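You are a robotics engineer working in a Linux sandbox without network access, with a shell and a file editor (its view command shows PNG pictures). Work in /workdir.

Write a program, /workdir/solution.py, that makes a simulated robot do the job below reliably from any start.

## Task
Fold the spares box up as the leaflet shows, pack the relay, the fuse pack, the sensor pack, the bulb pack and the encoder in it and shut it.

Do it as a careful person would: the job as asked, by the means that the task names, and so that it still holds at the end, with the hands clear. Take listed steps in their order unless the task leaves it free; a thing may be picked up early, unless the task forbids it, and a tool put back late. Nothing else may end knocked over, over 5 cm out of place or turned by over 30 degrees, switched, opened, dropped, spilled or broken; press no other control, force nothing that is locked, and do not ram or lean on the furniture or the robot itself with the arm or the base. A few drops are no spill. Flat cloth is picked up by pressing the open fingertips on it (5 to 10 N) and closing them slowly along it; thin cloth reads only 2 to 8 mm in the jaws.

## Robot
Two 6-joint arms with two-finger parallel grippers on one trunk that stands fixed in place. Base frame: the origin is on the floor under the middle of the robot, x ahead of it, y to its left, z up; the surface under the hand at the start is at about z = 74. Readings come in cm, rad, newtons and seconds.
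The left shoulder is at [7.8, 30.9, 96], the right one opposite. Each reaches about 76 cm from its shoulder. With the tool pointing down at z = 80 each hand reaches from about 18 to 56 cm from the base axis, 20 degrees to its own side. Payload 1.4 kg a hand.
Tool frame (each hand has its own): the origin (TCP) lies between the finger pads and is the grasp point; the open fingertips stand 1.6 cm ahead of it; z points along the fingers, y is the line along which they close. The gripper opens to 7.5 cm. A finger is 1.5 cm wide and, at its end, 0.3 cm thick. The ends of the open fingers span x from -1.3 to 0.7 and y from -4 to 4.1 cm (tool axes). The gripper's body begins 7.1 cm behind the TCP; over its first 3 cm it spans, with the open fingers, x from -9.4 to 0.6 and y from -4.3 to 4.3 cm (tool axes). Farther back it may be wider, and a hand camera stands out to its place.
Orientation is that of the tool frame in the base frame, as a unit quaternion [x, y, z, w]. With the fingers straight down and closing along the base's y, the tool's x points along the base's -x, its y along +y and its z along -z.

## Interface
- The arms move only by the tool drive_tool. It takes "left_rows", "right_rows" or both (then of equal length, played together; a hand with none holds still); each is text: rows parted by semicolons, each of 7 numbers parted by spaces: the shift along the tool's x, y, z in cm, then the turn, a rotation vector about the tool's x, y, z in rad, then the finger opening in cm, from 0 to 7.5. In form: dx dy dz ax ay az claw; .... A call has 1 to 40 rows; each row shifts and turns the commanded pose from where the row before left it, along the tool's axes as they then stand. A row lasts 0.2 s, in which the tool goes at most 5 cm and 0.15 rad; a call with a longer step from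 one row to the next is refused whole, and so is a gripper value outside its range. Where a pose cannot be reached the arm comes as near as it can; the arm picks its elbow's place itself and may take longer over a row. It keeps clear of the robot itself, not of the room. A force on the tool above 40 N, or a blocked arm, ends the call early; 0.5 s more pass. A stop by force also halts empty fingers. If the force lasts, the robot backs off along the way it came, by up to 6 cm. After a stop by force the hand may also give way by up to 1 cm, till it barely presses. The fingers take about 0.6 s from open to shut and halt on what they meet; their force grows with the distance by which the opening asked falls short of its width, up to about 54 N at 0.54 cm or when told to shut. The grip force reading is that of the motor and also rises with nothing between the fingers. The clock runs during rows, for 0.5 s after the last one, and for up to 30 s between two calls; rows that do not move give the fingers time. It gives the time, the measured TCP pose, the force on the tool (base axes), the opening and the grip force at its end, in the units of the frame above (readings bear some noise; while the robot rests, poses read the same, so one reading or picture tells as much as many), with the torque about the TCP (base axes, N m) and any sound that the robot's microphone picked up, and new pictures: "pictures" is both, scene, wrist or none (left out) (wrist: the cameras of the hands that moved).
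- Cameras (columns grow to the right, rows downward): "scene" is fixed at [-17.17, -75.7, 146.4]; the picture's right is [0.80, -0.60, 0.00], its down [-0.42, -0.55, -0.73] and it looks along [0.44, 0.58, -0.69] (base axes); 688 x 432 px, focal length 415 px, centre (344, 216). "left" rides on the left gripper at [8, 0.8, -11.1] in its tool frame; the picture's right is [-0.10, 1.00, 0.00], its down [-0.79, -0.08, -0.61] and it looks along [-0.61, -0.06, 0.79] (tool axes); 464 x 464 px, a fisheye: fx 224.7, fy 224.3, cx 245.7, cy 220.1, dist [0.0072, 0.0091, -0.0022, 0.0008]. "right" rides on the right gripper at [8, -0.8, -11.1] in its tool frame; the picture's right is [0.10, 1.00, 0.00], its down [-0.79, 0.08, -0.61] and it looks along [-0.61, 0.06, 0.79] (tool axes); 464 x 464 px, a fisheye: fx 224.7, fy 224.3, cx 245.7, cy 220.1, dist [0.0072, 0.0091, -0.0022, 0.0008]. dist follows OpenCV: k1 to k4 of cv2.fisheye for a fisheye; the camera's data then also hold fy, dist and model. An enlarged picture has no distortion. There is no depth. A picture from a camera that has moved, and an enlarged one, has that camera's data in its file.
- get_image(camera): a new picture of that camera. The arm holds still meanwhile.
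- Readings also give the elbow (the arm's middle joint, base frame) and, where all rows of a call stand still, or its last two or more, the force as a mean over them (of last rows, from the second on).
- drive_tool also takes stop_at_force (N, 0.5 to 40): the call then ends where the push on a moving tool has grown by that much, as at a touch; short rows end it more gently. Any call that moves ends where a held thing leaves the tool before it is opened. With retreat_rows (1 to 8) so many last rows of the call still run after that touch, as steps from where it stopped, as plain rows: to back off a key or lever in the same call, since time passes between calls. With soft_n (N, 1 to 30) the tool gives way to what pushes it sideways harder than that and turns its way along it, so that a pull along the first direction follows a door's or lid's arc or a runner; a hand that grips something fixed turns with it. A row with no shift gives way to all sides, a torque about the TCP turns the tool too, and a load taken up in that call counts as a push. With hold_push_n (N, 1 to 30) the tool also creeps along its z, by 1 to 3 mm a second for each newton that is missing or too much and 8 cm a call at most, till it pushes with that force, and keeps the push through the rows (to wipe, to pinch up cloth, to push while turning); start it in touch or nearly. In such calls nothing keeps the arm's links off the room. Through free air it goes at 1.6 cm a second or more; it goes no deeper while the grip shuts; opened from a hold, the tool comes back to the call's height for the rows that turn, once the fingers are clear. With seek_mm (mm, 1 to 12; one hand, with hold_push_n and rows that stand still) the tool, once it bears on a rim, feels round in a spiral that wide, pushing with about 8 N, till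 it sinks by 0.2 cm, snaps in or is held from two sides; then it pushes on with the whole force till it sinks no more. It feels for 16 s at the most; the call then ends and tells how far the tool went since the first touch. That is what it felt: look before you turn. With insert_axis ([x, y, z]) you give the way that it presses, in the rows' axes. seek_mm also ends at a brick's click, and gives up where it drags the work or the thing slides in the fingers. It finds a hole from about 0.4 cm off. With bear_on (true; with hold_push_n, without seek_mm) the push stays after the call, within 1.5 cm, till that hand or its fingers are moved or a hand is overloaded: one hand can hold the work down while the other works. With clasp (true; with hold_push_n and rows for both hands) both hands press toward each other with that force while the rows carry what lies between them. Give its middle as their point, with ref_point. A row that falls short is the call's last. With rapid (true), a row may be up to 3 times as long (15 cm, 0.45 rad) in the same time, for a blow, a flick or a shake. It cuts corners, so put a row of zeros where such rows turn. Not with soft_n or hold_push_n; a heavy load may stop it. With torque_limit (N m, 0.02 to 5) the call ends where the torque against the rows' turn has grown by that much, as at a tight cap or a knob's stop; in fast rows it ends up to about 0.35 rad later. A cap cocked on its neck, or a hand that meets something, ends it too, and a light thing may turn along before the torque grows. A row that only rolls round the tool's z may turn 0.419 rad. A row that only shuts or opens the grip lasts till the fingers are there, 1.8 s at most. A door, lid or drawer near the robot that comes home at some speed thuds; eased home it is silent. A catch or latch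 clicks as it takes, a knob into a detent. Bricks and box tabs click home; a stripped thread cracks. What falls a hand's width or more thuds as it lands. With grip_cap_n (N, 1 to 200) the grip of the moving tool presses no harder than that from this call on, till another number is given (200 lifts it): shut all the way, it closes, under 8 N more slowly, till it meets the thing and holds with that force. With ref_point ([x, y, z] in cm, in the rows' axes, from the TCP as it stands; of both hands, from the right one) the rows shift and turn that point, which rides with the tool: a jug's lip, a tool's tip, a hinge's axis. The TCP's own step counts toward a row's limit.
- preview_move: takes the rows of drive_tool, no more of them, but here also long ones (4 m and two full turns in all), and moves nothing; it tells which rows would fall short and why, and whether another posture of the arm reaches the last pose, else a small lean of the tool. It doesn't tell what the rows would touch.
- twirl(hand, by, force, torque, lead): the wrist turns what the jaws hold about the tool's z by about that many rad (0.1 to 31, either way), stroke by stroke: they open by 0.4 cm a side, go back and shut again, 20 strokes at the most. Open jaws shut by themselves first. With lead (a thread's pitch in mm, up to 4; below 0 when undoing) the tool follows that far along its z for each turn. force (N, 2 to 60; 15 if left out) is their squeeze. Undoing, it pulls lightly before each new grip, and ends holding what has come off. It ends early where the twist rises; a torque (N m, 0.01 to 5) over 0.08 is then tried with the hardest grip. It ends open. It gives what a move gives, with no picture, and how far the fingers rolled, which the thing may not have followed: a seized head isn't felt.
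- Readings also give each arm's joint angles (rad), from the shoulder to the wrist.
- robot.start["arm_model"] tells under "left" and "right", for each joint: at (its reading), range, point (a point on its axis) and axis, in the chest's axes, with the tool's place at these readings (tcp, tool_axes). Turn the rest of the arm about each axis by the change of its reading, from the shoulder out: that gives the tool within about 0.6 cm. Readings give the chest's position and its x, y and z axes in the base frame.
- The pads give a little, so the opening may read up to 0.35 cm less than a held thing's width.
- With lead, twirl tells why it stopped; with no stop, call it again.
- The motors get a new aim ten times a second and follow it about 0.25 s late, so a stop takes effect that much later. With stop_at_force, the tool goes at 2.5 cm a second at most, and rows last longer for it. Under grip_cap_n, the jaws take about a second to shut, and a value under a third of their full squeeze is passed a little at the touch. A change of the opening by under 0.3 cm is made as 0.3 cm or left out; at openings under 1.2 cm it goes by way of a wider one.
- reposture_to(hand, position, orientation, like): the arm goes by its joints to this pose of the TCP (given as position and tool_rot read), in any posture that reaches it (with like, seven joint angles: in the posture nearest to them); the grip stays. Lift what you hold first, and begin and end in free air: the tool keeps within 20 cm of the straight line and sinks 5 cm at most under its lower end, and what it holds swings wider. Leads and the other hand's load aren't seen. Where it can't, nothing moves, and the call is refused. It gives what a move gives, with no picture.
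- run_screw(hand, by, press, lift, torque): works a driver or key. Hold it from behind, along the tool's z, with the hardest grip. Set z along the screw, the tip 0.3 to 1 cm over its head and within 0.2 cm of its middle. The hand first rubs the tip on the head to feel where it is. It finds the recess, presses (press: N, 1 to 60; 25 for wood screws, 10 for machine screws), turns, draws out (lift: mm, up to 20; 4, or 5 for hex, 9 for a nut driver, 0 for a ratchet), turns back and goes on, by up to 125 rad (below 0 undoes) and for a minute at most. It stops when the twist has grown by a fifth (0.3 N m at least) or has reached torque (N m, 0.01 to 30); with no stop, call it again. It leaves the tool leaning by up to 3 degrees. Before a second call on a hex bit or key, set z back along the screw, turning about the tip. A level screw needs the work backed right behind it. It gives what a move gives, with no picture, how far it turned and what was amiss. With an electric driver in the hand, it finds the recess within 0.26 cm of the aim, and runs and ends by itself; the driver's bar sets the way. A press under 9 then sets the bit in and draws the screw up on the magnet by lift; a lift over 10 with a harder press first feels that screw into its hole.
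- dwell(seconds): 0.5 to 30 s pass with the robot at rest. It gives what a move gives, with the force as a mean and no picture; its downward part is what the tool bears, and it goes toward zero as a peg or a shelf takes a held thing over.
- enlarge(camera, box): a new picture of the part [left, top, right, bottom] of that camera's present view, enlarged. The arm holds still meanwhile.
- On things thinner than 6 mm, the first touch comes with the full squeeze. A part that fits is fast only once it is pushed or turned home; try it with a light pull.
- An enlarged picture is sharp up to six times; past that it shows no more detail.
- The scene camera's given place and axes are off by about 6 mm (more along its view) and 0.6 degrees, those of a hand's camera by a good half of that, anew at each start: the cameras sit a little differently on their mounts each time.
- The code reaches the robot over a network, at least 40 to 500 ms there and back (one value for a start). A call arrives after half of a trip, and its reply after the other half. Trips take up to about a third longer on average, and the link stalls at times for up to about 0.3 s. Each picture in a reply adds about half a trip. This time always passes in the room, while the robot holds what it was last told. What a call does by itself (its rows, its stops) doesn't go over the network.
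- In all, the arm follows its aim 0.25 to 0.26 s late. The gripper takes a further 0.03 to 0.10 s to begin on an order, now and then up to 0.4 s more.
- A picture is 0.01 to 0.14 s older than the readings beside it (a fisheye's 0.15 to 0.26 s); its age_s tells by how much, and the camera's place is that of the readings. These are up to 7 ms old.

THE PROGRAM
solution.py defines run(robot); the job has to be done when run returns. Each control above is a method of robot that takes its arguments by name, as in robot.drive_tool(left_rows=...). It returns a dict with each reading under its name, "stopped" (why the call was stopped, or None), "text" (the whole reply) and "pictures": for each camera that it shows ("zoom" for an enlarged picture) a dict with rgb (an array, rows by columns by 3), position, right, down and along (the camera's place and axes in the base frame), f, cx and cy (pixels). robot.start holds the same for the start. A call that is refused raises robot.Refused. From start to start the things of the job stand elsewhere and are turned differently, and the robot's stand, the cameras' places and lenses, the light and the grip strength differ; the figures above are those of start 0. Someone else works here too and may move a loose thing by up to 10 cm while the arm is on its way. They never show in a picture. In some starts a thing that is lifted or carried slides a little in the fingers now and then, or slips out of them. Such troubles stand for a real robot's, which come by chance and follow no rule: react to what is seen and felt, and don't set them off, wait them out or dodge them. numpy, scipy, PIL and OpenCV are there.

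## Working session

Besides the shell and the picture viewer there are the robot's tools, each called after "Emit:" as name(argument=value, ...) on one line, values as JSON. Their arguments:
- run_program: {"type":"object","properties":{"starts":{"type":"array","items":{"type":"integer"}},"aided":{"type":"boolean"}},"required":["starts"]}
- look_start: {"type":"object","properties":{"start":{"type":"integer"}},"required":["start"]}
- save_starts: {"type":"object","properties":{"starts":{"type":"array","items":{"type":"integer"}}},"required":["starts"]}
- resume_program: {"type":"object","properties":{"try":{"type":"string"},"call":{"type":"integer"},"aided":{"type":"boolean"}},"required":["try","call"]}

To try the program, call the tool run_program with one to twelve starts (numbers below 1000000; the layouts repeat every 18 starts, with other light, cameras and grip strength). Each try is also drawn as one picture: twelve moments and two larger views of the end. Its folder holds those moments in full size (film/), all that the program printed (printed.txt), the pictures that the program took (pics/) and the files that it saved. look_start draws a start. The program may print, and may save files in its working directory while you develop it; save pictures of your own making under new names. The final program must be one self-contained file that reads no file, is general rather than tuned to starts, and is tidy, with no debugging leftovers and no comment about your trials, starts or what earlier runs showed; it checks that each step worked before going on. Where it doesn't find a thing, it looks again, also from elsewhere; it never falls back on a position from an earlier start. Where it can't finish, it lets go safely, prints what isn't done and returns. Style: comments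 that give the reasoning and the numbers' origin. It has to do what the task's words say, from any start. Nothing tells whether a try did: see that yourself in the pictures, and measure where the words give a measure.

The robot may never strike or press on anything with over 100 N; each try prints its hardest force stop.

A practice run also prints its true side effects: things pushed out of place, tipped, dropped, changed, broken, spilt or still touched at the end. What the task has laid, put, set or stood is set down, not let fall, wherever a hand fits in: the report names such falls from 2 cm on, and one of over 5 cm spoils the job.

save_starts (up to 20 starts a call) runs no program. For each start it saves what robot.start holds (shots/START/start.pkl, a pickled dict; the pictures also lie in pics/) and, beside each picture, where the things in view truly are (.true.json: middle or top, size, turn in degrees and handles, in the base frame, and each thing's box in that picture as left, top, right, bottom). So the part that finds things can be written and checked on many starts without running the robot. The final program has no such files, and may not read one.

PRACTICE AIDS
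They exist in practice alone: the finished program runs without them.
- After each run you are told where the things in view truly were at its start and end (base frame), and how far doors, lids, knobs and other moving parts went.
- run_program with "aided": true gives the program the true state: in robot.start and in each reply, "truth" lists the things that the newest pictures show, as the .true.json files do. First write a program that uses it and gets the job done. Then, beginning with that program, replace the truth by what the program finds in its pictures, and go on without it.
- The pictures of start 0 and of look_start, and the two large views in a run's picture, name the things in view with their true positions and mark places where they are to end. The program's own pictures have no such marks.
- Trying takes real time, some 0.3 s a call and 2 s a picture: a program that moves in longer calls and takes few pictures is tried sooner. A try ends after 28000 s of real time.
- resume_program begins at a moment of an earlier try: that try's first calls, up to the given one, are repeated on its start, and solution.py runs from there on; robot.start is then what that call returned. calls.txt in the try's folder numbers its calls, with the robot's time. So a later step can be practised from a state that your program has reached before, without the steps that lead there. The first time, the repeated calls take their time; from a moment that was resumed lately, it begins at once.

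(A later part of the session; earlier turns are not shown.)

Emit:
run_program(starts=[0,1,2,4,5,6,7,8,9,10,11,12], aided=true)

```text
start 0: the program ran to its end; ended at 1846 s after 822 calls; force stops 3, the hardest at 40 N; side effects: none; picture: runs/049_start0/film.png
truly, at the start (base frame, cm): spares box middle [30.9, -22.0, 74.1], turned 152.0 degrees; relay middle [21.5, 12.7, 75.1], turned -153.0 degrees; spares box inside top [30.8, -22.2, 74.3], turned 152.0 degrees; fuse pack middle [32.7, 5.1, 74.9], turned -112.0 degrees; sensor pack middle [61.0, 5.4, 75.1], turned 59.0 degrees; bulb pack middle [43.4, 2.6, 75.0], turned -113.0 degrees; encoder middle [25.8, 3.2, 75.2], turned -147.0 degrees; spares box front wall middle [35.9, -12.7, 74.1], turned to -0.0 degrees (shut 90.0, open 0.0); spares box wall top middle [37.2, -10.3, 74.1], turned to -0.0 degrees (shut 90.0, open 0.0); spares box inner wall middle [38.5, -7.9, 74.1], turned to -0.0 degrees (shut 90.0, open 0.0); spares box left front ear middle [46.6, -18.3, 74.1], turned to -0.0 degrees (shut 90.0, open 0.0); spares box left side middle [41.5, -27.8, 74.1], turned to 0.0 degrees (shut 90.0, open 0.0); spares box right front ear middle [25.4, -6.9, 74.1], turned to -0.0 degrees (shut 90.0, open 0.0); spares box right side middle [20.3, -16.3, 74.1], turned to 0.0 degrees (shut 90.0, open 0.0); spares box back wall middle [25.9, -31.3, 74.1], turned to -0.0 degrees (shut 90.0, open 0.0); heat sink middle [25.1, 32.0, 75.5], turned -90.0 degrees
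truly, at the end (base frame, cm): spares box middle [35.6, -21.9, 74.1], turned 177.0 degrees; relay middle [34.9, -27.2, 75.4], turned 87.0 degrees; spares box inside top [35.5, -22.0, 74.3], turned 177.0 degrees; fuse pack middle [39.7, -26.9, 75.2], turned -93.0 degrees; sensor pack middle [30.1, -25.2, 75.4], turned -95.0 degrees; bulb pack middle [30.2, -17.4, 75.3], turned -92.0 degrees; encoder middle [35.5, -17.9, 75.5], turned -138.0 degrees; heat sink middle [25.1, 32.0, 75.5], turned -90.0 degrees; red memory module middle [39.4, 29.2, 76.4], turned -90.0 degrees; test plate middle [36.6, 52.5, 75.5], turned -90.0 degrees; yellow power module middle [43.4, 29.2, 76.6], turned 0.0 degrees; blue graphics card middle [47.4, 29.2, 77.7], turned 180.0 degrees; parts holder middle [41.6, 26.0, 75.3], turned -90.0 degrees; spares box right back ear middle [28.2, -29.3, 76.6], turned to 89.4 degrees (shut 90.0, open 0.0); processor middle [36.1, 18.2, 76.0], turned -90.0 degrees; spares box back wall middle [35.1, -30.1, 76.6], turned to 87.3 degrees (shut 90.0, open 0.0)
truly, parts that move: spares box front wall turns from 90 (shut) to 0 (open) degrees: -0 at the start, -0.2 to 90.7 on the way, 89.4 at the end; spares box wall top turns from 90 (shut) to 0 (open) degrees: -0 at the start, -0 to 98.4 on the way, 86.6 at the end; spares box inner wall turns from 90 (shut) to 0 (open) degrees: -0 at the start, -0.1 to 109.8 on the way, 92.5 at the end; spares box left front ear turns from 90 (shut) to 0 (open) degrees: -0 at the start, -4.4 to 142.4 on the way, 90 at the end; spares box left side turns from 90 (shut) to 0 (open) degrees: 0 at the start, 0 to 136.7 on the way, 89.2 at the end; spares box right front ear turns from 90 (shut) to 0 (open) degrees: -0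 at the start, -14.7 to 136.4 on the way, 89.6 at the end; spares box right side turns from 90 (shut) to 0 (open) degrees: 0 at the start, 0 to 141.6 on the way, 89.6 at the end; spares box back wall turns from 90 (shut) to 0 (open) degrees: -0 at the start, -1.2 to 90.5 on the way, 87.3 at the end
ALL DONE 2

start 1: the program ran to its end; ended at 1709 s after 760 calls; force stops 4, the hardest at 40 N; side effects: none; picture: runs/049_start1/film.png
truly, at the start (base frame, cm): spares box middle [40.8, -22.2, 74.1], turned -155.0 degrees; relay middle [37.3, 10.0, 75.1], turned 3.0 degrees; spares box inside top [40.9, -22.4, 74.3], turned -155.0 degrees; fuse pack middle [26.8, 10.7, 74.9], turned -119.0 degrees; sensor pack middle [33.6, 2.3, 75.1], turned 0.0 degrees; bulb pack middle [52.1, 8.0, 75.0], turned -111.0 degrees; encoder middle [51.3, 0.8, 75.2], turned -63.0 degrees; spares box front wall middle [36.3, -12.6, 74.1], turned to -0.0 degrees (shut 90.0, open 0.0); processor fan middle [30.1, 21.0, 74.7], turned -90.0 degrees; spares box wall top middle [35.2, -10.1, 74.1], turned to -0.0 degrees (shut 90.0, open 0.0); processor middle [41.1, 18.2, 76.0], turned -90.0 degrees; spares box inner wall middle [34.0, -7.7, 74.1], turned to 0.0 degrees (shut 90.0, open 0.0); spares box right front ear middle [25.3, -17.6, 74.1], turned to -0.0 degrees (shut 90.0, open 0.0); spares box right side middle [29.8, -27.3, 74.1], turned to 0.0 degrees (shut 90.0, open 0.0); coin cell middle [47.1, 18.2, 76.0], turned -90.0 degrees; spares box left front ear middle [47.2, -7.4, 74.1], turned to -0.0 degrees (shut 90.0, open 0.0)
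truly, at the end (base frame, cm): spares box middle [39.1, -15.9, 74.2], turned -160.0 degrees; relay middle [60.9, 6.6, 75.1], turned -1.0 degrees; spares box inside top [39.2, -16.1, 74.3], turned -160.0 degrees; fuse pack middle [26.8, 10.7, 74.9], turned -119.0 degrees; sensor pack middle [64.3, 13.9, 75.1], turned -1.0 degrees; bulb pack middle [52.1, 8.0, 75.0], turned -111.0 degrees; encoder middle [39.8, 9.6, 75.2], turned 134.0 degrees; heat sink middle [30.1, 32.0, 75.5], turned -90.0 degrees; red memory module middle [40.4, 29.2, 76.4], turned -90.0 degrees; test plate middle [41.6, 52.5, 75.5], turned -90.0 degrees; red memory module middle [44.4, 29.2, 76.4], turned -90.0 degrees; spares box right lid wing middle [36.0, -39.4, 74.2], turned to 0.2 degrees (shut 90.0, open 0.0); yellow power module middle [48.4, 29.2, 76.6], turned 0.0 degrees; processor fan middle [30.1, 21.0, 74.7], turned -90.0 degrees; blue graphics card middle [52.4, 29.2, 77.7], turned 180.0 degrees; parts holder middle [46.6, 26.0, 75.3], turned -90.0 degrees
truly, parts that move: spares box front wall turns from 90 (shut) to 0 (open) degrees: -0 at the start, -0.2 to 27.2 on the way, 8.1 at the end; spares box wall top turns from 90 (shut) to 0 (open) degrees: -0 at the start, -0.1 to 128.7 on the way, 73.4 at the end; spares box inner wall turns from 90 (shut) to 0 (open) degrees: 0 at the start, -2.6 to 14.8 on the way, 0.4 at the end; spares box right front ear turns from 90 (shut) to 0 (open) degrees: -0 at the start, -0.2 to 134.4 on the way, 79.6 at the end; spares box right side turns from 90 (shut) to 0 (open) degrees: 0 at the start, 0 to 133.4 on the way, 78.7 at the end; spares box left front ear turns from 90 (shut) to 0 (open) degrees: -0 at the start, -4.6 to 134.4 on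 the way, 79.7 at the end; spares box left side turns from 90 (shut) to 0 (open) degrees: 0 at the start, 0 to 136.7 on the way, 81.5 at the end; spares box back wall turns from 90 (shut) to 0 (open) degrees: -0 at the start, -0.5 to 0.6 on the way, -0 at the end
FAILED Failed('the front wall is not between the fingers')

start 2: the program ran to its end; ended at 1800 s after 801 calls; force stops 0; side effects: none; picture: runs/049_start2/film.png
truly, at the start (base frame, cm): spares box middle [48.9, -5.0, 74.1], turned -155.0 degrees; relay middle [61.0, 15.3, 75.1], turned -69.0 degrees; spares box inside top [49.0, -5.1, 74.3], turned -155.0 degrees; fuse pack middle [47.3, 19.6, 74.9], turned 100.0 degrees; sensor pack middle [38.9, 18.8, 75.1], turned 166.0 degrees; bulb pack middle [55.1, 25.4, 75.0], turned -80.0 degrees; encoder middle [74.9, 15.0, 75.2], turned -122.0 degrees; spares box right front ear middle [33.5, -0.2, 74.1], turned to -0.0 degrees (shut 90.0, open 0.0); spares box right side middle [37.9, -10.0, 74.1], turned to 0.0 degrees (shut 90.0, open 0.0); spares box front wall middle [44.5, 4.6, 74.1], turned to -0.0 degrees (shut 90.0, open 0.0); spares box wall top middle [43.4, 7.1, 74.1], turned to -0.0 degrees (shut 90.0, open 0.0); spares box inner wall middle [42.3, 9.6, 74.1], turned to 0.0 degrees (shut 90.0, open 0.0); spares box right back ear middle [42.3, -19.6, 74.1], turned to 0.0 degrees (shut 90.0, open 0.0); heat sink middle [45.1, 47.0, 75.5], turned -90.0 degrees; spares box back wall middle [53.3, -14.6, 74.1], turned to -0.0 degrees (shut 90.0, open 0.0); spares box right lid wing middle [47.6, -28.6, 74.1], turned to 0.0 degrees (shut 90.0, open 0.0)
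truly, at the end (base frame, cm): spares box middle [43.0, 0.8, 74.1], turned -151.0 degrees; relay middle [45.5, -3.2, 75.4], turned -49.0 degrees; spares box inside top [43.1, 0.7, 74.3], turned -151.0 degrees; fuse pack middle [41.7, 3.4, 75.2], turned 119.0 degrees; sensor pack middle [37.3, 1.3, 75.4], turned 119.0 degrees; bulb pack middle [45.4, 6.4, 75.3], turned -61.0 degrees; encoder middle [40.8, -5.6, 75.5], turned 177.0 degrees; heat sink middle [45.1, 47.0, 75.5], turned -90.0 degrees; processor fan middle [45.1, 36.0, 74.7], turned -90.0 degrees; red memory module middle [55.4, 44.2, 76.4], turned -90.0 degrees; processor middle [56.1, 33.2, 76.0], turned -90.0 degrees; red memory module middle [59.4, 44.2, 76.4], turned -90.0 degrees
truly, parts that move: spares box right front ear turns from 90 (shut) to 0 (open) degrees: -0 at the start, -15.1 to 148.3 on the way, 89.9 at the end; spares box right side turns from 90 (shut) to 0 (open) degrees: 0 at the start, 0 to 141.7 on the way, 89.5 at the end; spares box front wall turns from 90 (shut) to 0 (open) degrees: -0 at the start, -0.2 to 91 on the way, 89.4 at the end; spares box wall top turns from 90 (shut) to 0 (open) degrees: -0 at the start, -0 to 98.4 on the way, 83.3 at the end; spares box inner wall turns from 90 (shut) to 0 (open) degrees: 0 at the start, -1.1 to 108.9 on the way, 95.8 at the end; spares box right back ear turns from 90 (shut) to 0 (open) degrees: 0 at the start, -15 to 136.1 on the way, 89.4 at the end; spares box back wall turns from 90 (shut) to 0 (open) degrees: -0 at the start, -0.4 to 87.2 on the way, 87.2 at the end; spares box right lid wing turns from 90 (shut) to 0 (open) degrees: 0 at the start, 0 to 144.7 on the way, 87.7 at the end
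ALL DONE 2

start 4: the program ran to its end; ended at 1594 s after 758 calls; force stops 6, the hardest at 40 N; side effects: none; picture: runs/049_start4/film.png
truly, at the start (base frame, cm): spares box middle [48.2, -28.6, 74.1], turned 163.0 degrees; relay middle [28.7, -5.5, 75.1], turned -143.0 degrees; spares box inside top [48.2, -28.7, 74.3], turned 163.0 degrees; fuse pack middle [43.2, 1.3, 74.9], turned -2.0 degrees; sensor pack middle [51.6, -0.4, 75.1], turned -1.0 degrees; bulb pack middle [60.1, -6.6, 75.0], turned -58.0 degrees; encoder middle [33.5, 5.2, 75.2], turned -160.0 degrees; processor fan middle [35.1, 16.0, 74.7], turned -90.0 degrees; spares box right side middle [36.7, -25.1, 74.1], turned to 0.0 degrees (shut 90.0, open 0.0); spares box right back ear middle [33.7, -35.2, 74.1], turned to 0.0 degrees (shut 90.0, open 0.0); processor middle [46.1, 13.2, 76.0], turned -90.0 degrees; spares box right front ear middle [39.8, -14.8, 74.1], turned to -0.0 degrees (shut 90.0, open 0.0); heat sink middle [35.1, 27.0, 75.5], turned -90.0 degrees; red memory module middle [45.4, 24.2, 76.4], turned -90.0 degrees; spares box back wall middle [45.2, -38.7, 74.1], turned to -0.0 degrees (shut 90.0, open 0.0); spares box right lid wing middle [31.7, -45.5, 74.1], turned to 0.0 degrees (shut 90.0, open 0.0)
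truly, at the end (base frame, cm): spares box middle [36.7, -23.4, 74.1], turned -170.0 degrees; relay middle [40.9, -18.1, 75.4], turned 100.0 degrees; spares box inside top [36.7, -23.6, 74.3], turned -170.0 degrees; fuse pack middle [37.0, -27.1, 75.2], turned 99.0 degrees; sensor pack middle [30.9, -22.4, 75.4], turned -80.0 degrees; bulb pack middle [36.5, -20.6, 75.3], turned -79.0 degrees; encoder middle [42.2, -26.6, 75.5], turned 155.0 degrees; heat sink middle [35.1, 27.0, 75.5], turned -90.0 degrees; test plate middle [46.6, 47.5, 75.5], turned -90.0 degrees; red memory module middle [45.4, 24.2, 76.4], turned -90.0 degrees; spares box right back ear middle [31.2, -32.4, 76.6], turned to 89.4 degrees (shut 90.0, open 0.0); red memory module middle [49.4, 24.2, 76.4], turned -90.0 degrees; spares box back wall middle [38.2, -31.6, 76.6], turned to 87.2 degrees (shut 90.0, open 0.0); spares box right lid wing middle [27.7, -25.4, 77.3], turned to 87.8 degrees (shut 90.0, open 0.0); processor fan middle [35.1, 16.0, 74.7], turned -90.0 degrees; spares box right side middle [27.2, -25.1, 76.6], turned to 89.6 degrees (shut 90.0, open 0.0)
truly, parts that move: spares box right side turns from 90 (shut) to 0 (open) degrees: 0 at the start, 0 to 139.7 on the way, 89.6 at the end; spares box right back ear turns from 90 (shut) to 0 (open) degrees: 0 at the start, -10.7 to 142.4 on the way, 89.4 at the end; spares box right front ear turns from 90 (shut) to 0 (open) degrees: -0 at the start, -10.8 to 154.3 on the way, 89.6 at the end; spares box back wall turns from 90 (shut) to 0 (open) degrees: -0 at the start, -1.5 to 90.5 on the way, 87.2 at the end; spares box right lid wing turns from 90 (shut) to 0 (open) degrees: 0 at the start, 0 to 147.6 on the way, 87.8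 at the end; spares box front wall turns from 90 (shut) to 0 (open) degrees: -0 at the start, -0.2 to 91.1 on the way, 89.5 at the end; spares box wall top turns from 90 (shut) to 0 (open) degrees: -0 at the start, -0 to 98.2 on the way, 80.4 at the end; spares box inner wall turns from 90 (shut) to 0 (open) degrees: 0 at the start, -0.4 to 108.1 on the way, 98.6 at the end
ALL DONE 2

start 5: the program ran to its end; ended at 1804 s after 786 calls; force stops 5, the hardest at 40 N; side effects: none; picture: runs/049_start5/film.png
truly, at the start (base frame, cm): spares box middle [37.7, -9.3, 74.1], turned -167.0 degrees; relay middle [53.0, -0.2, 75.1], turned -76.0 degrees; spares box inside top [37.8, -9.5, 74.3], turned -167.0 degrees; fuse pack middle [32.6, 15.1, 74.9], turned -113.0 degrees; sensor pack middle [20.3, 13.5, 75.1], turned 58.0 degrees; bulb pack middle [46.0, 16.3, 75.0], turned 172.0 degrees; encoder middle [55.0, 15.5, 75.2], turned 41.0 degrees; processor middle [36.1, 23.2, 76.0], turned -90.0 degrees; coin cell middle [42.1, 23.2, 76.0], turned -90.0 degrees; spares box right side middle [26.0, -12.0, 74.1], turned to 0.0 degrees (shut 90.0, open 0.0); purple licence dongle middle [47.8, 23.2, 76.9], turned -90.0 degrees; spares box right back ear middle [28.4, -22.3, 74.1], turned to 0.0 degrees (shut 90.0, open 0.0); spares box inner wall middle [34.1, 6.3, 74.1], turned to 0.0 degrees (shut 90.0, open 0.0); spares box back wall middle [40.1, -19.6, 74.1], turned to -0.0 degrees (shut 90.0, open 0.0); processor fan middle [25.1, 26.0, 74.7], turned -90.0 degrees; spares box right front ear middle [23.5, -1.6, 74.1], turned to -0.0 degrees (shut 90.0, open 0.0)
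truly, at the end (base frame, cm): spares box middle [40.4, -11.0, 74.1], turned -174.0 degrees; relay middle [57.5, 27.3, 75.1], turned 41.0 degrees; fuse pack middle [34.6, -8.6, 75.2], turned -81.0 degrees; sensor pack middle [19.8, 13.8, 75.1], turned 60.0 degrees; bulb pack middle [41.3, -14.7, 75.3], turned 94.0 degrees; encoder middle [22.8, 11.7, 75.9], turned -11.0 degrees; red memory module middle [35.4, 34.2, 76.4], turned -90.0 degrees; heat sink middle [25.1, 37.0, 75.5], turned -90.0 degrees; red memory module middle [39.4, 34.2, 76.4], turned -90.0 degrees; yellow power module middle [43.4, 34.2, 76.6], turned 0.0 degrees; blue graphics card middle [47.4, 34.2, 77.7], turned 180.0 degrees; spares box lid flap middle [43.2, -37.9, 82.1], turned to 82.7 degrees (shut 90.0, open 0.0); spares box right lid wing middle [33.2, -31.6, 79.8], turned to 88.0 degrees (shut 90.0, open 0.0); test plate middle [36.6, 57.5, 75.5], turned -90.0 degrees; parts holder middle [41.6, 31.0, 75.3], turned -90.0 degrees; processor fan middle [25.1, 26.0, 74.7], turned -90.0 degrees
truly, parts that move: spares box right side turns from 90 (shut) to 0 (open) degrees: 0 at the start, 0 to 134.5 on the way, 89.7 at the end; spares box right back ear turns from 90 (shut) to 0 (open) degrees: 0 at the start, -0.7 to 142.9 on the way, 84.9 at the end; spares box inner wall turns from 90 (shut) to 0 (open) degrees: 0 at the start, -0.2 to 109 on the way, 96 at the end; spares box back wall turns from 90 (shut) to 0 (open) degrees: -0 at the start, -1.2 to 48.5 on the way, 18.4 at the end; spares box right front ear turns from 90 (shut) to 0 (open) degrees: -0 at the start, -0.7 to 148.1 on the way, 89.6 at the end; spares box front wall turns from 90 (shut) to 0 (open) degrees: -0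 at the start, -0.2 to 90.7 on the way, 89.4 at the end; spares box wall top turns from 90 (shut) to 0 (open) degrees: -0 at the start, -0 to 98.3 on the way, 83.1 at the end; spares box left side turns from 90 (shut) to 0 (open) degrees: 0 at the start, -0.1 to 136.6 on the way, 89.9 at the end
FAILED Failed('the encoder is not in sight')

start 6: the program ran to its end; ended at 892 s after 415 calls; force stops 0; side effects: none; picture: runs/049_start6/film.png
truly, at the start (base frame, cm): spares box middle [41.3, -9.2, 74.1], turned -175.0 degrees; relay middle [25.2, 11.3, 75.1], turned -124.0 degrees; spares box inside top [41.4, -9.4, 74.3], turned -175.0 degrees; fuse pack middle [32.4, 21.8, 74.9], turned -107.0 degrees; sensor pack middle [41.8, 17.6, 75.1], turned -118.0 degrees; bulb pack middle [64.5, 19.7, 75.0], turned 35.0 degrees; encoder middle [33.7, 14.4, 75.2], turned -2.0 degrees; spares box right side middle [29.3, -10.2, 74.1], turned to 0.0 degrees (shut 90.0, open 0.0); processor fan middle [30.1, 31.0, 74.7], turned -90.0 degrees; processor middle [41.1, 28.2, 76.0], turned -90.0 degrees; spares box right back ear middle [30.2, -20.7, 74.1], turned to 0.0 degrees (shut 90.0, open 0.0); spares box right front ear middle [28.4, 0.5, 74.1], turned to -0.0 degrees (shut 90.0, open 0.0); spares box back wall middle [42.2, -19.7, 74.1], turned to -0.0 degrees (shut 90.0, open 0.0); red memory module middle [40.4, 39.2, 76.4], turned -90.0 degrees; coin cell middle [47.1, 28.2, 76.0], turned -90.0 degrees; spares box front wall middle [40.4, 1.3, 74.1], turned to -0.0 degrees (shut 90.0, open 0.0)
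truly, at the end (base frame, cm): spares box middle [36.2, 33.2, 78.2], turned -157.0 degrees; spares box inside top [36.2, 33.0, 78.3], turned -157.0 degrees; fuse pack middle [32.4, 21.8, 74.9], turned -107.0 degrees; bulb pack middle [64.5, 19.7, 75.0], turned 35.0 degrees; spares box inner wall middle [31.0, 44.8, 85.0], turned to 2.0 degrees (shut 90.0, open 0.0); spares box wall top middle [31.6, 43.7, 82.6], turned to 11.8 degrees (shut 90.0, open 0.0); spares box right front ear middle [26.2, 37.6, 81.4], turned to 82.9 degrees (shut 90.0, open 0.0); spares box front wall middle [32.3, 42.1, 80.5], turned to 44.9 degrees (shut 90.0, open 0.0); spares box left front ear middle [39.5, 43.3, 81.7], turned to 81.8 degrees (shut 90.0, open 0.0); spares box right side middle [26.8, 29.0, 80.2], turned to 77.7 degrees (shut 90.0, open 0.0); spares box left side middle [45.4, 36.9, 80.8], turned to 81.9 degrees (shut 90.0, open 0.0); heat sink middle [30.1, 42.0, 75.5], turned -90.0 degrees; spares box right back ear middle [32.3, 22.7, 80.4], turned to 87.3 degrees (shut 90.0, open 0.0); spares box left back ear middle [46.1, 28.4, 80.6], turned to 84.3 degrees (shut 90.0, open 0.0); blue graphics card middle [52.4, 39.2, 77.7], turned -180.0 degrees; spares box back wall middle [40.3, 23.4, 77.5], turned to -0.6 degrees (shut 90.0, open 0.0)
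truly, parts that move: spares box right side turns from 90 (shut) to 0 (open) degrees: 0 at the start, 0 to 133.6 on the way, 77.7 at the end; spares box right back ear turns from 90 (shut) to 0 (open) degrees: 0 at the start, -0.3 to 148.4 on the way, 87.3 at the end; spares box right front ear turns from 90 (shut) to 0 (open) degrees: -0 at the start, -0.3 to 139.7 on the way, 82.9 at the end; spares box back wall turns from 90 (shut) to 0 (open) degrees: -0 at the start, -0.8 to 3.1 on the way, -0.6 at the end; spares box front wall turns from 90 (shut) to 0 (open) degrees: -0 at the start, -2.9 to 90.5 on the way, 44.9 at the end; spares box wall top turns from 90 (shut) to 0 (open) degrees: -0 at the start, -3.8 to 75 on the way, 11.8 at the end; spares box inner wall turns from 90 (shut) to 0 (open) degrees: 0 at the start, -3.7 to 8.8 on the way, 2 at the end; spares box right lid wing turns from 90 (shut) to 0 (open) degrees: 0 at the start, 0 to 0.2 on the way, 0.2 at the end
FAILED Failed("the box can't be made out")

start 7: the program ran to its end; ended at 1741 s after 692 calls; force stops 6, the hardest at 42 N; side effects: none; picture: runs/049_start7/film.png
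truly, at the start (base frame, cm): spares box middle [31.1, -15.5, 74.1], turned 151.0 degrees; relay middle [19.9, 14.6, 75.1], turned 97.0 degrees; spares box inside top [31.1, -15.6, 74.3], turned 151.0 degrees; fuse pack middle [25.3, 15.9, 74.9], turned -90.0 degrees; sensor pack middle [35.5, 14.5, 75.1], turned -55.0 degrees; bulb pack middle [42.6, 5.8, 75.0], turned -102.0 degrees; encoder middle [49.5, 2.0, 75.2], turned 91.0 degrees; processor middle [36.1, 23.2, 76.0], turned -90.0 degrees; coin cell middle [42.1, 23.2, 76.0], turned -90.0 degrees; spares box left side middle [41.7, -21.3, 74.1], turned to 0.0 degrees (shut 90.0, open 0.0); purple licence dongle middle [47.8, 23.2, 76.9], turned -90.0 degrees; processor fan middle [25.1, 26.0, 74.7], turned -90.0 degrees; red memory module middle [35.4, 34.2, 76.4], turned -90.0 degrees; spares box front wall middle [36.3, -6.2, 74.1], turned to -0.0 degrees (shut 90.0, open 0.0); spares box back wall middle [26.0, -24.7, 74.1], turned to -0.0 degrees (shut 90.0, open 0.0); red memory module middle [39.4, 34.2, 76.4], turned -90.0 degrees
truly, at the end (base frame, cm): spares box middle [36.0, -16.3, 74.1], turned -172.0 degrees; blue graphics card middle [47.4, 34.2, 77.7], turned 180.0 degrees; test plate middle [36.6, 57.5, 75.5], turned -90.0 degrees; parts holder middle [41.6, 31.0, 75.3], turned -90.0 degrees; processor fan middle [25.1, 26.0, 74.7], turned -90.0 degrees; processor middle [36.1, 23.2, 76.0], turned -90.0 degrees; coin cell middle [42.1, 23.2, 76.0], turned -90.0 degrees; purple licence dongle middle [47.8, 23.2, 76.9], turned -90.0 degrees; spares box back wall middle [37.2, -24.4, 76.6], turned to 87.2 degrees (shut 90.0, open 0.0); leaflet middle [66.0, 57.5, 87.3], turned -90.0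 degrees; spares box right lid wing middle [26.9, -17.9, 77.3], turned to 88.5 degrees (shut 90.0, open 0.0)
truly, parts that move: spares box left side turns from 90 (shut) to 0 (open) degrees: 0 at the start, 0 to 137.2 on the way, 89.5 at the end; spares box front wall turns from 90 (shut) to 0 (open) degrees: -0 at the start, -0.2 to 90.6 on the way, 89.5 at the end; spares box back wall turns from 90 (shut) to 0 (open) degrees: -0 at the start, -1.1 to 90.5 on the way, 87.2 at the end; spares box left front ear turns from 90 (shut) to 0 (open) degrees: -0 at the start, -5.6 to 142.6 on the way, 89.6 at the end; spares box left back ear turns from 90 (shut) to 0 (open) degrees: 0 at the start, -5.5 to 142.2 on the way, 84.5 at the end; spares box wall top turns from 90 (shut) to 0 (open) degrees: -0 at the start, -0 to 97.7 on the way, 82.3 at the end; spares box inner wall turns from 90 (shut) to 0 (open) degrees: -0 at the start, -0.1 to 111.5 on the way, 96.8 at the end; spares box right side turns from 90 (shut) to 0 (open) degrees: 0 at the start, 0 to 137.2 on the way, 90.1 at the end
ALL DONE 2

start 8: the program ran to its end; ended at 1574 s after 754 calls; force stops 2, the hardest at 40 N; side effects: none; picture: runs/049_start8/film.png
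truly, at the start (base frame, cm): spares box middle [35.7, -8.8, 74.1], turned -158.0 degrees; relay middle [23.9, 14.4, 75.1], turned 60.0 degrees; spares box inside top [35.7, -9.0, 74.3], turned -158.0 degrees; fuse pack middle [25.3, 21.1, 74.9], turned 144.0 degrees; sensor pack middle [33.7, 18.4, 75.1], turned 169.0 degrees; bulb pack middle [64.8, 15.5, 75.0], turned 2.0 degrees; encoder middle [56.6, 14.1, 75.2], turned -169.0 degrees; spares box front wall middle [31.7, 1.0, 74.1], turned to -0.0 degrees (shut 90.0, open 0.0); spares box right front ear middle [20.5, -3.4, 74.1], turned to -0.0 degrees (shut 90.0, open 0.0); spares box wall top middle [30.6, 3.5, 74.1], turned to -0.0 degrees (shut 90.0, open 0.0); spares box inner wall middle [29.6, 6.0, 74.1], turned to 0.0 degrees (shut 90.0, open 0.0); spares box right side middle [24.5, -13.4, 74.1], turned to 0.0 degrees (shut 90.0, open 0.0); processor fan middle [30.1, 31.0, 74.7], turned -90.0 degrees; processor middle [41.1, 28.2, 76.0], turned -90.0 degrees; spares box left front ear middle [42.8, 5.7, 74.1], turned to -0.0 degrees (shut 90.0, open 0.0); red memory module middle [40.4, 39.2, 76.4], turned -90.0 degrees
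truly, at the end (base frame, cm): spares box middle [40.7, -8.1, 74.1], turned -175.0 degrees; heat sink middle [30.1, 42.0, 75.5], turned -90.0 degrees; red memory module middle [40.4, 39.2, 76.4], turned -90.0 degrees; red memory module middle [44.4, 39.2, 76.4], turned -90.0 degrees; yellow power module middle [48.4, 39.2, 76.6], turned 0.0 degrees; processor middle [41.1, 28.2, 76.0], turned -90.0 degrees; blue graphics card middle [52.4, 39.2, 77.7], turned 180.0 degrees; parts holder middle [46.6, 36.0, 75.3], turned -90.0 degrees; coin cell middle [47.1, 28.2, 76.0], turned -90.0 degrees; test plate middle [41.6, 62.5, 75.5], turned -90.0 degrees; purple licence dongle middle [52.8, 28.2, 76.9], turned -90.0 degrees
truly, parts that move: spares box front wall turns from 90 (shut) to 0 (open) degrees: -0 at the start, -0.2 to 90.6 on the way, 89.4 at the end; spares box right front ear turns from 90 (shut) to 0 (open) degrees: -0 at the start, -6.9 to 148.7 on the way, 89.6 at the end; spares box wall top turns from 90 (shut) to 0 (open) degrees: -0 at the start, -0 to 98.5 on the way, 84.8 at the end; spares box inner wall turns from 90 (shut) to 0 (open) degrees: 0 at the start, -0.1 to 109.1 on the way, 94.3 at the end; spares box right side turns from 90 (shut) to 0 (open) degrees: 0 at the start, 0 to 137.9 on the way, 89.9 at the end; spares box left front ear turns from 90 (shut) to 0 (open) degrees: -0 at the start, -1.6 to 136.2 on the way, 89.6 at the end; spares box left side turns from 90 (shut) to 0 (open) degrees: 0 at the start, 0 to 135.1 on the way, 90.3 at the end; spares box back wall turns from 90 (shut) to 0 (open) degrees: -0 at the start, -2.9 to 90.5 on the way, 87.2 at the end
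ALL DONE 2

start 9: the program ran to its end; ended at 1690 s after 786 calls; force stops 0; side effects: none; picture: runs/049_start9/film.png
truly, at the start (base frame, cm): spares box middle [45.8, -9.4, 74.1], turned 157.0 degrees; relay middle [65.9, 4.5, 75.1], turned -47.0 degrees; spares box inside top [45.7, -9.6, 74.3], turned 157.0 degrees; fuse pack middle [39.6, 20.5, 74.9], turned 161.0 degrees; sensor pack middle [52.5, 16.9, 75.1], turned -106.0 degrees; bulb pack middle [61.1, 20.3, 75.0], turned -158.0 degrees; encoder middle [76.1, 13.2, 75.2], turned -155.0 degrees; spares box lid flap middle [34.0, -37.3, 74.1], turned to 0.0 degrees (shut 90.0, open 0.0); processor fan middle [40.1, 31.0, 74.7], turned -90.0 degrees; spares box right front ear middle [38.8, 5.2, 74.1], turned to -0.0 degrees (shut 90.0, open 0.0); processor middle [51.1, 28.2, 76.0], turned -90.0 degrees; spares box left lid wing middle [47.8, -33.0, 74.1], turned to 0.0 degrees (shut 90.0, open 0.0); spares box lid middle [37.7, -28.4, 74.1], turned to 0.0 degrees (shut 90.0, open 0.0); heat sink middle [40.1, 42.0, 75.5], turned -90.0 degrees; coin cell middle [57.1, 28.2, 76.0], turned -90.0 degrees; red memory module middle [50.4, 39.2, 76.4], turned -90.0 degrees
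truly, at the end (base frame, cm): spares box middle [43.0, 1.4, 74.1], turned -179.0 degrees; heat sink middle [40.1, 42.0, 75.5], turned -90.0 degrees; processor fan middle [40.1, 31.0, 74.7], turned -90.0 degrees; red memory module middle [50.4, 39.2, 76.4], turned -90.0 degrees; red memory module middle [54.4, 39.2, 76.4], turned -90.0 degrees; processor middle [51.1, 28.2, 76.0], turned -90.0 degrees; yellow power module middle [58.4, 39.2, 76.6], turned 0.0 degrees; parts holder middle [56.6, 36.0, 75.3], turned -90.0 degrees; test plate middle [51.6, 62.5, 75.5], turned -90.0 degrees; blue graphics card middle [62.4, 39.2, 77.7], turned 180.0 degrees; coin cell middle [57.1, 28.2, 76.0], turned -90.0 degrees; spares box wall top middle [42.9, 9.3, 79.0], turned to 86.0 degrees (shut 90.0, open 0.0)
truly, parts that move: spares box lid flap turns from 90 (shut) to 0 (open) degrees: 0 at the start, 0 to 145 on the way, 88.1 at the end; spares box right front ear turns from 90 (shut) to 0 (open) degrees: -0 at the start, -9.6 to 140.3 on the way, 89.6 at the end; spares box left lid wing turns from 90 (shut) to 0 (open) degrees: 0 at the start, 0 to 150.5 on the way, 87.8 at the end; spares box lid turns from 90 (shut) to 0 (open) degrees: 0 at the start, -0.2 to 92.7 on the way, 91.3 at the end; spares box right lid wing turns from 90 (shut) to 0 (open) degrees: 0 at the start, 0 to 145.9 on the way, 87.7 at the end; spares box back wall turns from 90 (shut) to 0 (open) degrees: -0 at the start, -0.9 to 87.2 on the way, 87.2 at the end; spares box left back ear turns from 90 (shut) to 0 (open) degrees: 0 at the start, -9.9 to 140.3 on the way, 83.8 at the end; spares box left side turns from 90 (shut) to 0 (open) degrees: 0 at the start, 0 to 139.3 on the way, 89.6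 at the end
ALL DONE 2

start 10: the program ran to its end; ended at 2017 s after 873 calls; force stops 3, the hardest at 40 N; side effects: none; picture: runs/049_start10/film.png
truly, at the start (base frame, cm): spares box middle [49.5, -7.0, 74.1], turned 172.0 degrees; relay middle [29.2, 10.0, 75.1], turned 120.0 degrees; spares box inside top [49.5, -7.2, 74.3], turned 172.0 degrees; fuse pack middle [39.2, 20.4, 74.9], turned -155.0 degrees; sensor pack middle [31.1, 2.4, 75.1], turned -98.0 degrees; bulb pack middle [22.6, 20.7, 75.0], turned -130.0 degrees; encoder middle [55.8, 18.1, 75.2], turned -101.0 degrees; spares box right side middle [37.5, -5.4, 74.1], turned to 0.0 degrees (shut 90.0, open 0.0); spares box right back ear middle [36.1, -15.8, 74.1], turned to 0.0 degrees (shut 90.0, open 0.0); spares box right front ear middle [39.0, 5.3, 74.1], turned to -0.0 degrees (shut 90.0, open 0.0); processor middle [41.1, 28.2, 76.0], turned -90.0 degrees; processor fan middle [30.1, 31.0, 74.7], turned -90.0 degrees; spares box right lid wing middle [35.7, -26.3, 74.1], turned to 0.0 degrees (shut 90.0, open 0.0); coin cell middle [47.1, 28.2, 76.0], turned -90.0 degrees; red memory module middle [40.4, 39.2, 76.4], turned -90.0 degrees; spares box back wall middle [48.1, -17.5, 74.1], turned to -0.0 degrees (shut 90.0, open 0.0)
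truly, at the end (base frame, cm): spares box middle [40.0, -6.4, 74.1], turned 173.0 degrees; processor fan middle [30.1, 31.0, 74.7], turned -90.0 degrees; processor middle [41.1, 28.2, 76.0], turned -90.0 degrees; parts holder middle [46.6, 36.0, 75.3], turned -90.0 degrees; test plate middle [41.6, 62.5, 75.5], turned -90.0 degrees
truly, parts that move: spares box right side turns from 90 (shut) to 0 (open) degrees: 0 at the start, 0 to 132.2 on the way, 89.6 at the end; spares box right back ear turns from 90 (shut) to 0 (open) degrees: 0 at the start, -0.1 to 137 on the way, 89.4 at the end; spares box right front ear turns from 90 (shut) to 0 (open) degrees: -0 at the start, -0.2 to 144.4 on the way, 89.6 at the end; spares box right lid wing turns from 90 (shut) to 0 (open) degrees: 0 at the start, 0 to 146.9 on the way, 87.8 at the end; spares box back wall turns from 90 (shut) to 0 (open) degrees: -0 at the start, -1.7 to 90.5 on the way, 87.2 at the end; spares box front wall turns from 90 (shut) to 0 (open) degrees: -0 at the start, -0.2 to 90.6 on the way, 89.4 at the end; spares box wall top turns from 90 (shut) to 0 (open) degrees: -0 at the start, -0 to 97.9 on the way, 82.6 at the end; spares box inner wall turns from 90 (shut) to 0 (open) degrees: 0 at the start, -1.2 to 109 on the way, 96.5 at the end
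ALL DONE 2

start 11: the program ran to its end; ended at 1338 s after 614 calls; force stops 1, the hardest at 40 N; side effects: none; picture: runs/049_start11/film.png
truly, at the start (base frame, cm): spares box middle [44.3, -16.5, 74.1], turned -178.0 degrees; relay middle [35.6, 18.9, 75.1], turned -123.0 degrees; spares box inside top [44.3, -16.7, 74.3], turned -178.0 degrees; fuse pack middle [35.2, 8.0, 74.9], turned 112.0 degrees; sensor pack middle [48.7, 11.9, 75.1], turned 52.0 degrees; bulb pack middle [68.8, 7.7, 75.0], turned -130.0 degrees; encoder middle [59.1, 11.5, 75.2], turned -174.0 degrees; spares box right side middle [32.2, -17.0, 74.1], turned to 0.0 degrees (shut 90.0, open 0.0); spares box right front ear middle [31.8, -6.3, 74.1], turned to -0.0 degrees (shut 90.0, open 0.0); processor fan middle [40.1, 26.0, 74.7], turned -90.0 degrees; spares box right back ear middle [32.7, -27.5, 74.1], turned to 0.0 degrees (shut 90.0, open 0.0); spares box front wall middle [43.8, -5.9, 74.1], turned to -0.0 degrees (shut 90.0, open 0.0); spares box wall top middle [43.7, -3.2, 74.1], turned to -0.0 degrees (shut 90.0, open 0.0); spares box back wall middle [44.7, -27.1, 74.1], turned to -0.0 degrees (shut 90.0, open 0.0); processor middle [51.1, 23.2, 76.0], turned -90.0 degrees; spares box inner wall middle [43.6, -0.5, 74.1], turned to 0.0 degrees (shut 90.0, open 0.0)
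truly, at the end (base frame, cm): spares box middle [37.7, -17.1, 74.1], turned -179.0 degrees; relay middle [35.6, 18.9, 75.1], turned -123.0 degrees; spares box inside top [37.7, -17.2, 74.3], turned -179.0 degrees; fuse pack middle [32.7, 10.0, 74.9], turned 135.0 degrees; sensor pack middle [48.7, 11.9, 75.1], turned 52.0 degrees; bulb pack middle [68.8, 7.7, 75.0], turned -130.0 degrees; encoder middle [59.1, 11.5, 75.2], turned -174.0 degrees; heat sink middle [40.1, 37.0, 75.5], turned -90.0 degrees; spares box right lid wing middle [27.0, -38.2, 74.2], turned to 0.1 degrees (shut 90.0, open 0.0); spares box lid flap middle [38.2, -47.3, 74.2], turned to 0.0 degrees (shut 90.0, open 0.0); red memory module middle [50.4, 34.2, 76.4], turned -90.0 degrees; processor fan middle [40.1, 26.0, 74.7], turned -90.0 degrees; spares box lid middle [38.1, -37.7, 74.2], turned to -0.1 degrees (shut 90.0, open 0.0); red memory module middle [54.4, 34.2, 76.4], turned -90.0 degrees; spares box right back ear middle [30.6, -25.2, 76.8], turned to 86.3 degrees (shut 90.0, open 0.0); test plate middle [51.6, 57.5, 75.5], turned -90.0 degrees
truly, parts that move: spares box right side turns from 90 (shut) to 0 (open) degrees: 0 at the start, 0 to 141.3 on the way, 84.6 at the end; spares box right front ear turns from 90 (shut) to 0 (open) degrees: -0 at the start, -14.1 to 136.5 on the way, 81.3 at the end; spares box right back ear turns from 90 (shut) to 0 (open) degrees: 0 at the start, -14.1 to 145.9 on the way, 86.3 at the end; spares box front wall turns from 90 (shut) to 0 (open) degrees: -0 at the start, -0.2 to 28.2 on the way, 8.4 at the end; spares box wall top turns from 90 (shut) to 0 (open) degrees: -0 at the start, -0.1 to 155.7 on the way, 92 at the end; spares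 box back wall turns from 90 (shut) to 0 (open) degrees: -0 at the start, -1 to 0.5 on the way, 0.1 at the end; spares box inner wall turns from 90 (shut) to 0 (open) degrees: 0 at the start, 0 to 15.2 on the way, 4.6 at the end; spares box right lid wing turns from 90 (shut) to 0 (open) degrees: 0 at the start, 0 to 0.2 on the way, 0.1 at the end
FAILED Failed("the hands can't get to the box")

start 12: the program ran to its end; ended at 1351 s after 524 calls; force stops 2, the hardest at 40 N; side effects: none; picture: runs/049_start12/film.png
truly, at the start (base frame, cm): spares box middle [45.9, -13.4, 74.1], turned -152.0 degrees; relay middle [31.7, 14.6, 75.1], turned 59.0 degrees; spares box inside top [45.9, -13.5, 74.3], turned -152.0 degrees; fuse pack middle [55.7, 9.4, 74.9], turned 108.0 degrees; sensor pack middle [39.2, 16.7, 75.1], turned -53.0 degrees; bulb pack middle [48.6, 12.1, 75.0], turned 65.0 degrees; encoder middle [64.6, 7.3, 75.2], turned 46.0 degrees; processor fan middle [40.1, 26.0, 74.7], turned -90.0 degrees; processor middle [51.1, 23.2, 76.0], turned -90.0 degrees; spares box right front ear middle [30.2, -9.5, 74.1], turned to -0.0 degrees (shut 90.0, open 0.0); heat sink middle [40.1, 37.0, 75.5], turned -90.0 degrees; spares box right side middle [35.2, -19.0, 74.1], turned to 0.0 degrees (shut 90.0, open 0.0); red memory module middle [50.4, 34.2, 76.4], turned -90.0 degrees; spares box inner wall middle [38.4, 0.8, 74.1], turned to 0.0 degrees (shut 90.0, open 0.0); spares box front wall middle [40.9, -4.0, 74.1], turned to -0.0 degrees (shut 90.0, open 0.0); coin cell middle [57.1, 23.2, 76.0], turned -90.0 degrees
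truly, at the end (base frame, cm): spares box middle [37.2, -14.4, 74.1], turned -146.0 degrees; relay middle [34.1, 36.5, 75.1], turned 134.0 degrees; spares box inside top [37.3, -14.6, 74.3], turned -146.0 degrees; sensor pack middle [60.1, -1.6, 75.1], turned -47.0 degrees; bulb pack middle [48.6, 12.1, 75.0], turned 65.0 degrees; encoder middle [64.6, 7.3, 75.2], turned 46.0 degrees; heat sink middle [40.1, 37.0, 75.5], turned -90.0 degrees; processor fan middle [40.1, 26.0, 74.7], turned -90.0 degrees; spares box right lid wing middle [39.9, -38.0, 74.2], turned to 0.2 degrees (shut 90.0, open 0.0); test plate middle [51.6, 57.5, 75.5], turned -90.0 degrees; spares box right back ear middle [35.8, -25.2, 76.8], turned to 84.7 degrees (shut 90.0, open 0.0); parts holder middle [56.6, 31.0, 75.3], turned -90.0 degrees; spares box right side middle [29.0, -20.0, 76.6], turned to 84.0 degrees (shut 90.0, open 0.0)
truly, parts that move: spares box right front ear turns from 90 (shut) to 0 (open) degrees: -0 at the start, -12.2 to 138.1 on the way, 82 at the end; spares box right side turns from 90 (shut) to 0 (open) degrees: 0 at the start, 0 to 140.4 on the way, 84 at the end; spares box inner wall turns from 90 (shut) to 0 (open) degrees: 0 at the start, -0.1 to 8.8 on the way, 3.2 at the end; spares box front wall turns from 90 (shut) to 0 (open) degrees: -0 at the start, -0.3 to 20.9 on the way, 7.6 at the end; spares box wall top turns from 90 (shut) to 0 (open) degrees: -0 at the start, -0 to 157.4 on the way, 93.5 at the end; spares box right back ear turns from 90 (shut) to 0 (open) degrees: 0 at the start, -12.1 to 143.3 on the way, 84.7 at the end; spares box back wall turns from 90 (shut) to 0 (open) degrees: -0 at the start, -0.9 to 0.7 on the way, 0 at the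 end; spares box right lid wing turns from 90 (shut) to 0 (open) degrees: 0 at the start, 0 to 0.3 on the way, 0.2 at the end
FAILED Failed("the hands can't get to the box")
```

```bash
cd /workdir; cp -r src src_049; cat tools/m.sh; for s in 0 2 4 7 8 9 10; do echo "== $s"; grep -n "T\[" runs/049_start$s/log.txt | tail -2 | cut -c1-260; tail -4 runs/049_start$s/log.txt | cut -c1-330; done
```

```text
#!/bin/bash
# m.sh RUN [from-pattern] [names to drop]
sed -n "/${2:-.}/,\$p" /workdir/runs/$1/log.txt | sed -E "s/ at \[[^)]*\)//; s/\([0-9., -]*\)//; s/(${3:-zzz})=[-0-9/?]*//g; s/; the commanded pose.*//; s/ \(the readings are.*//; s/stopped in //; s/cpu0\.[0-9]//; s/ +/ /g" | grep -v -E "SOUND|\^\^|^ File |^Traceback" | cut -c1-220
== 0
353:  T[815 1822s]  (35.6, -21.9, 74.1, 177.0, 0) top=87 inner=92 flap=88 front=89 lid=92 Rfe=90 Rwing=88 Rside=90 Lwing=88
356:  T[817 1824s]  (35.6, -21.9, 74.1, 177.0, 0) top=87 inner=92 flap=88 front=89 lid=92 Rfe=90 Rwing=88 Rside=90 Lwing=88
CK 821 s8 1840s
   cpu 19
ALL DONE
END 1846s
== 2
339:  T[794 1773s]  (43.0, 0.8, 74.1, -151.0, 0) top=83 inner=96 flap=88 front=89 lid=92 Rwing=88 Rside=90 Lwing=90 Lside=90
342:  T[796 1775s]  (43.0, 0.8, 74.1, -151.0, 0) top=83 inner=96 flap=88 front=89 lid=92 Rwing=88 Rside=90 Lwing=90 Lside=90
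CK 800 s8 1793s
   cpu 7
ALL DONE
END 1800s
== 4
340:  T[751 1571s]  (36.7, -23.4, 74.1, -170.0, 0) top=80 inner=99 flap=88 front=90 lid=92 Rfe=90 Rwing=88 Rside=90 Lwing=89
343:  T[753 1572s]  (36.7, -23.4, 74.1, -170.0, 0) top=80 inner=99 flap=88 front=90 lid=92 Rfe=90 Rwing=88 Rside=90 Lwing=89
CK 757 s8 1589s
   cpu 12
ALL DONE
END 1594s
== 7
300:  T[680 1701s]  (36.0, -16.3, 74.1, -172.0, 0) top=82 inner=97 flap=88 front=90 lid=92 Rfe=90 Lwing=90 Lside=90 Rwing=88
303:  T[682 1704s]  (36.0, -16.3, 74.1, -172.0, 0) top=82 inner=97 flap=88 front=90 lid=92 Rfe=90 Lwing=90 Lside=90 Rwing=88
CK 689 s8 1735s
   cpu 10
ALL DONE
END 1741s
== 8
322:  T[744 1541s]  (40.7, -8.1, 74.1, -175.0, 0) top=85 flap=89 inner=94 front=89 lid=91 Rwing=88 Rside=90 Lside=90 back=89 Rbe=90
325:  T[746 1542s]  (40.7, -8.1, 74.1, -175.0, 0) top=85 inner=94 flap=88 front=89 lid=92 Rwing=88 Rside=90 Lside=90 back=90 Rbe=90
CK 753 s8 1568s
   cpu 26
ALL DONE
END 1574s
== 9
324:  T[778 1660s]  (43.0, 1.4, 74.1, -179.0, 0) top=86 lid=92 inner=93 flap=88 front=89 Rfe=90 Rwing=88 Rside=90 Lwing=88
327:  T[780 1662s]  (43.0, 1.4, 74.1, -179.0, 0) top=86 lid=92 inner=93 flap=88 front=89 Rfe=90 Rwing=88 Rside=90 Lwing=88
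CK 785 s8 1684s
   cpu 12
ALL DONE
END 1690s
== 10
369:  T[865 1987s]  (40.0, -6.4, 74.1, 173.0, 0) top=83 inner=96 lid=92 flap=88 front=89 Rwing=88 Rside=90 Lwing=89 Lside=90
372:  T[867 1989s]  (40.0, -6.4, 74.1, 173.0, 0) top=83 inner=96 lid=92 flap=88 front=89 Rwing=88 Rside=90 Lwing=89 Lside=90
CK 872 s8 2010s
   cpu 7
ALL DONE
END 2017s
```

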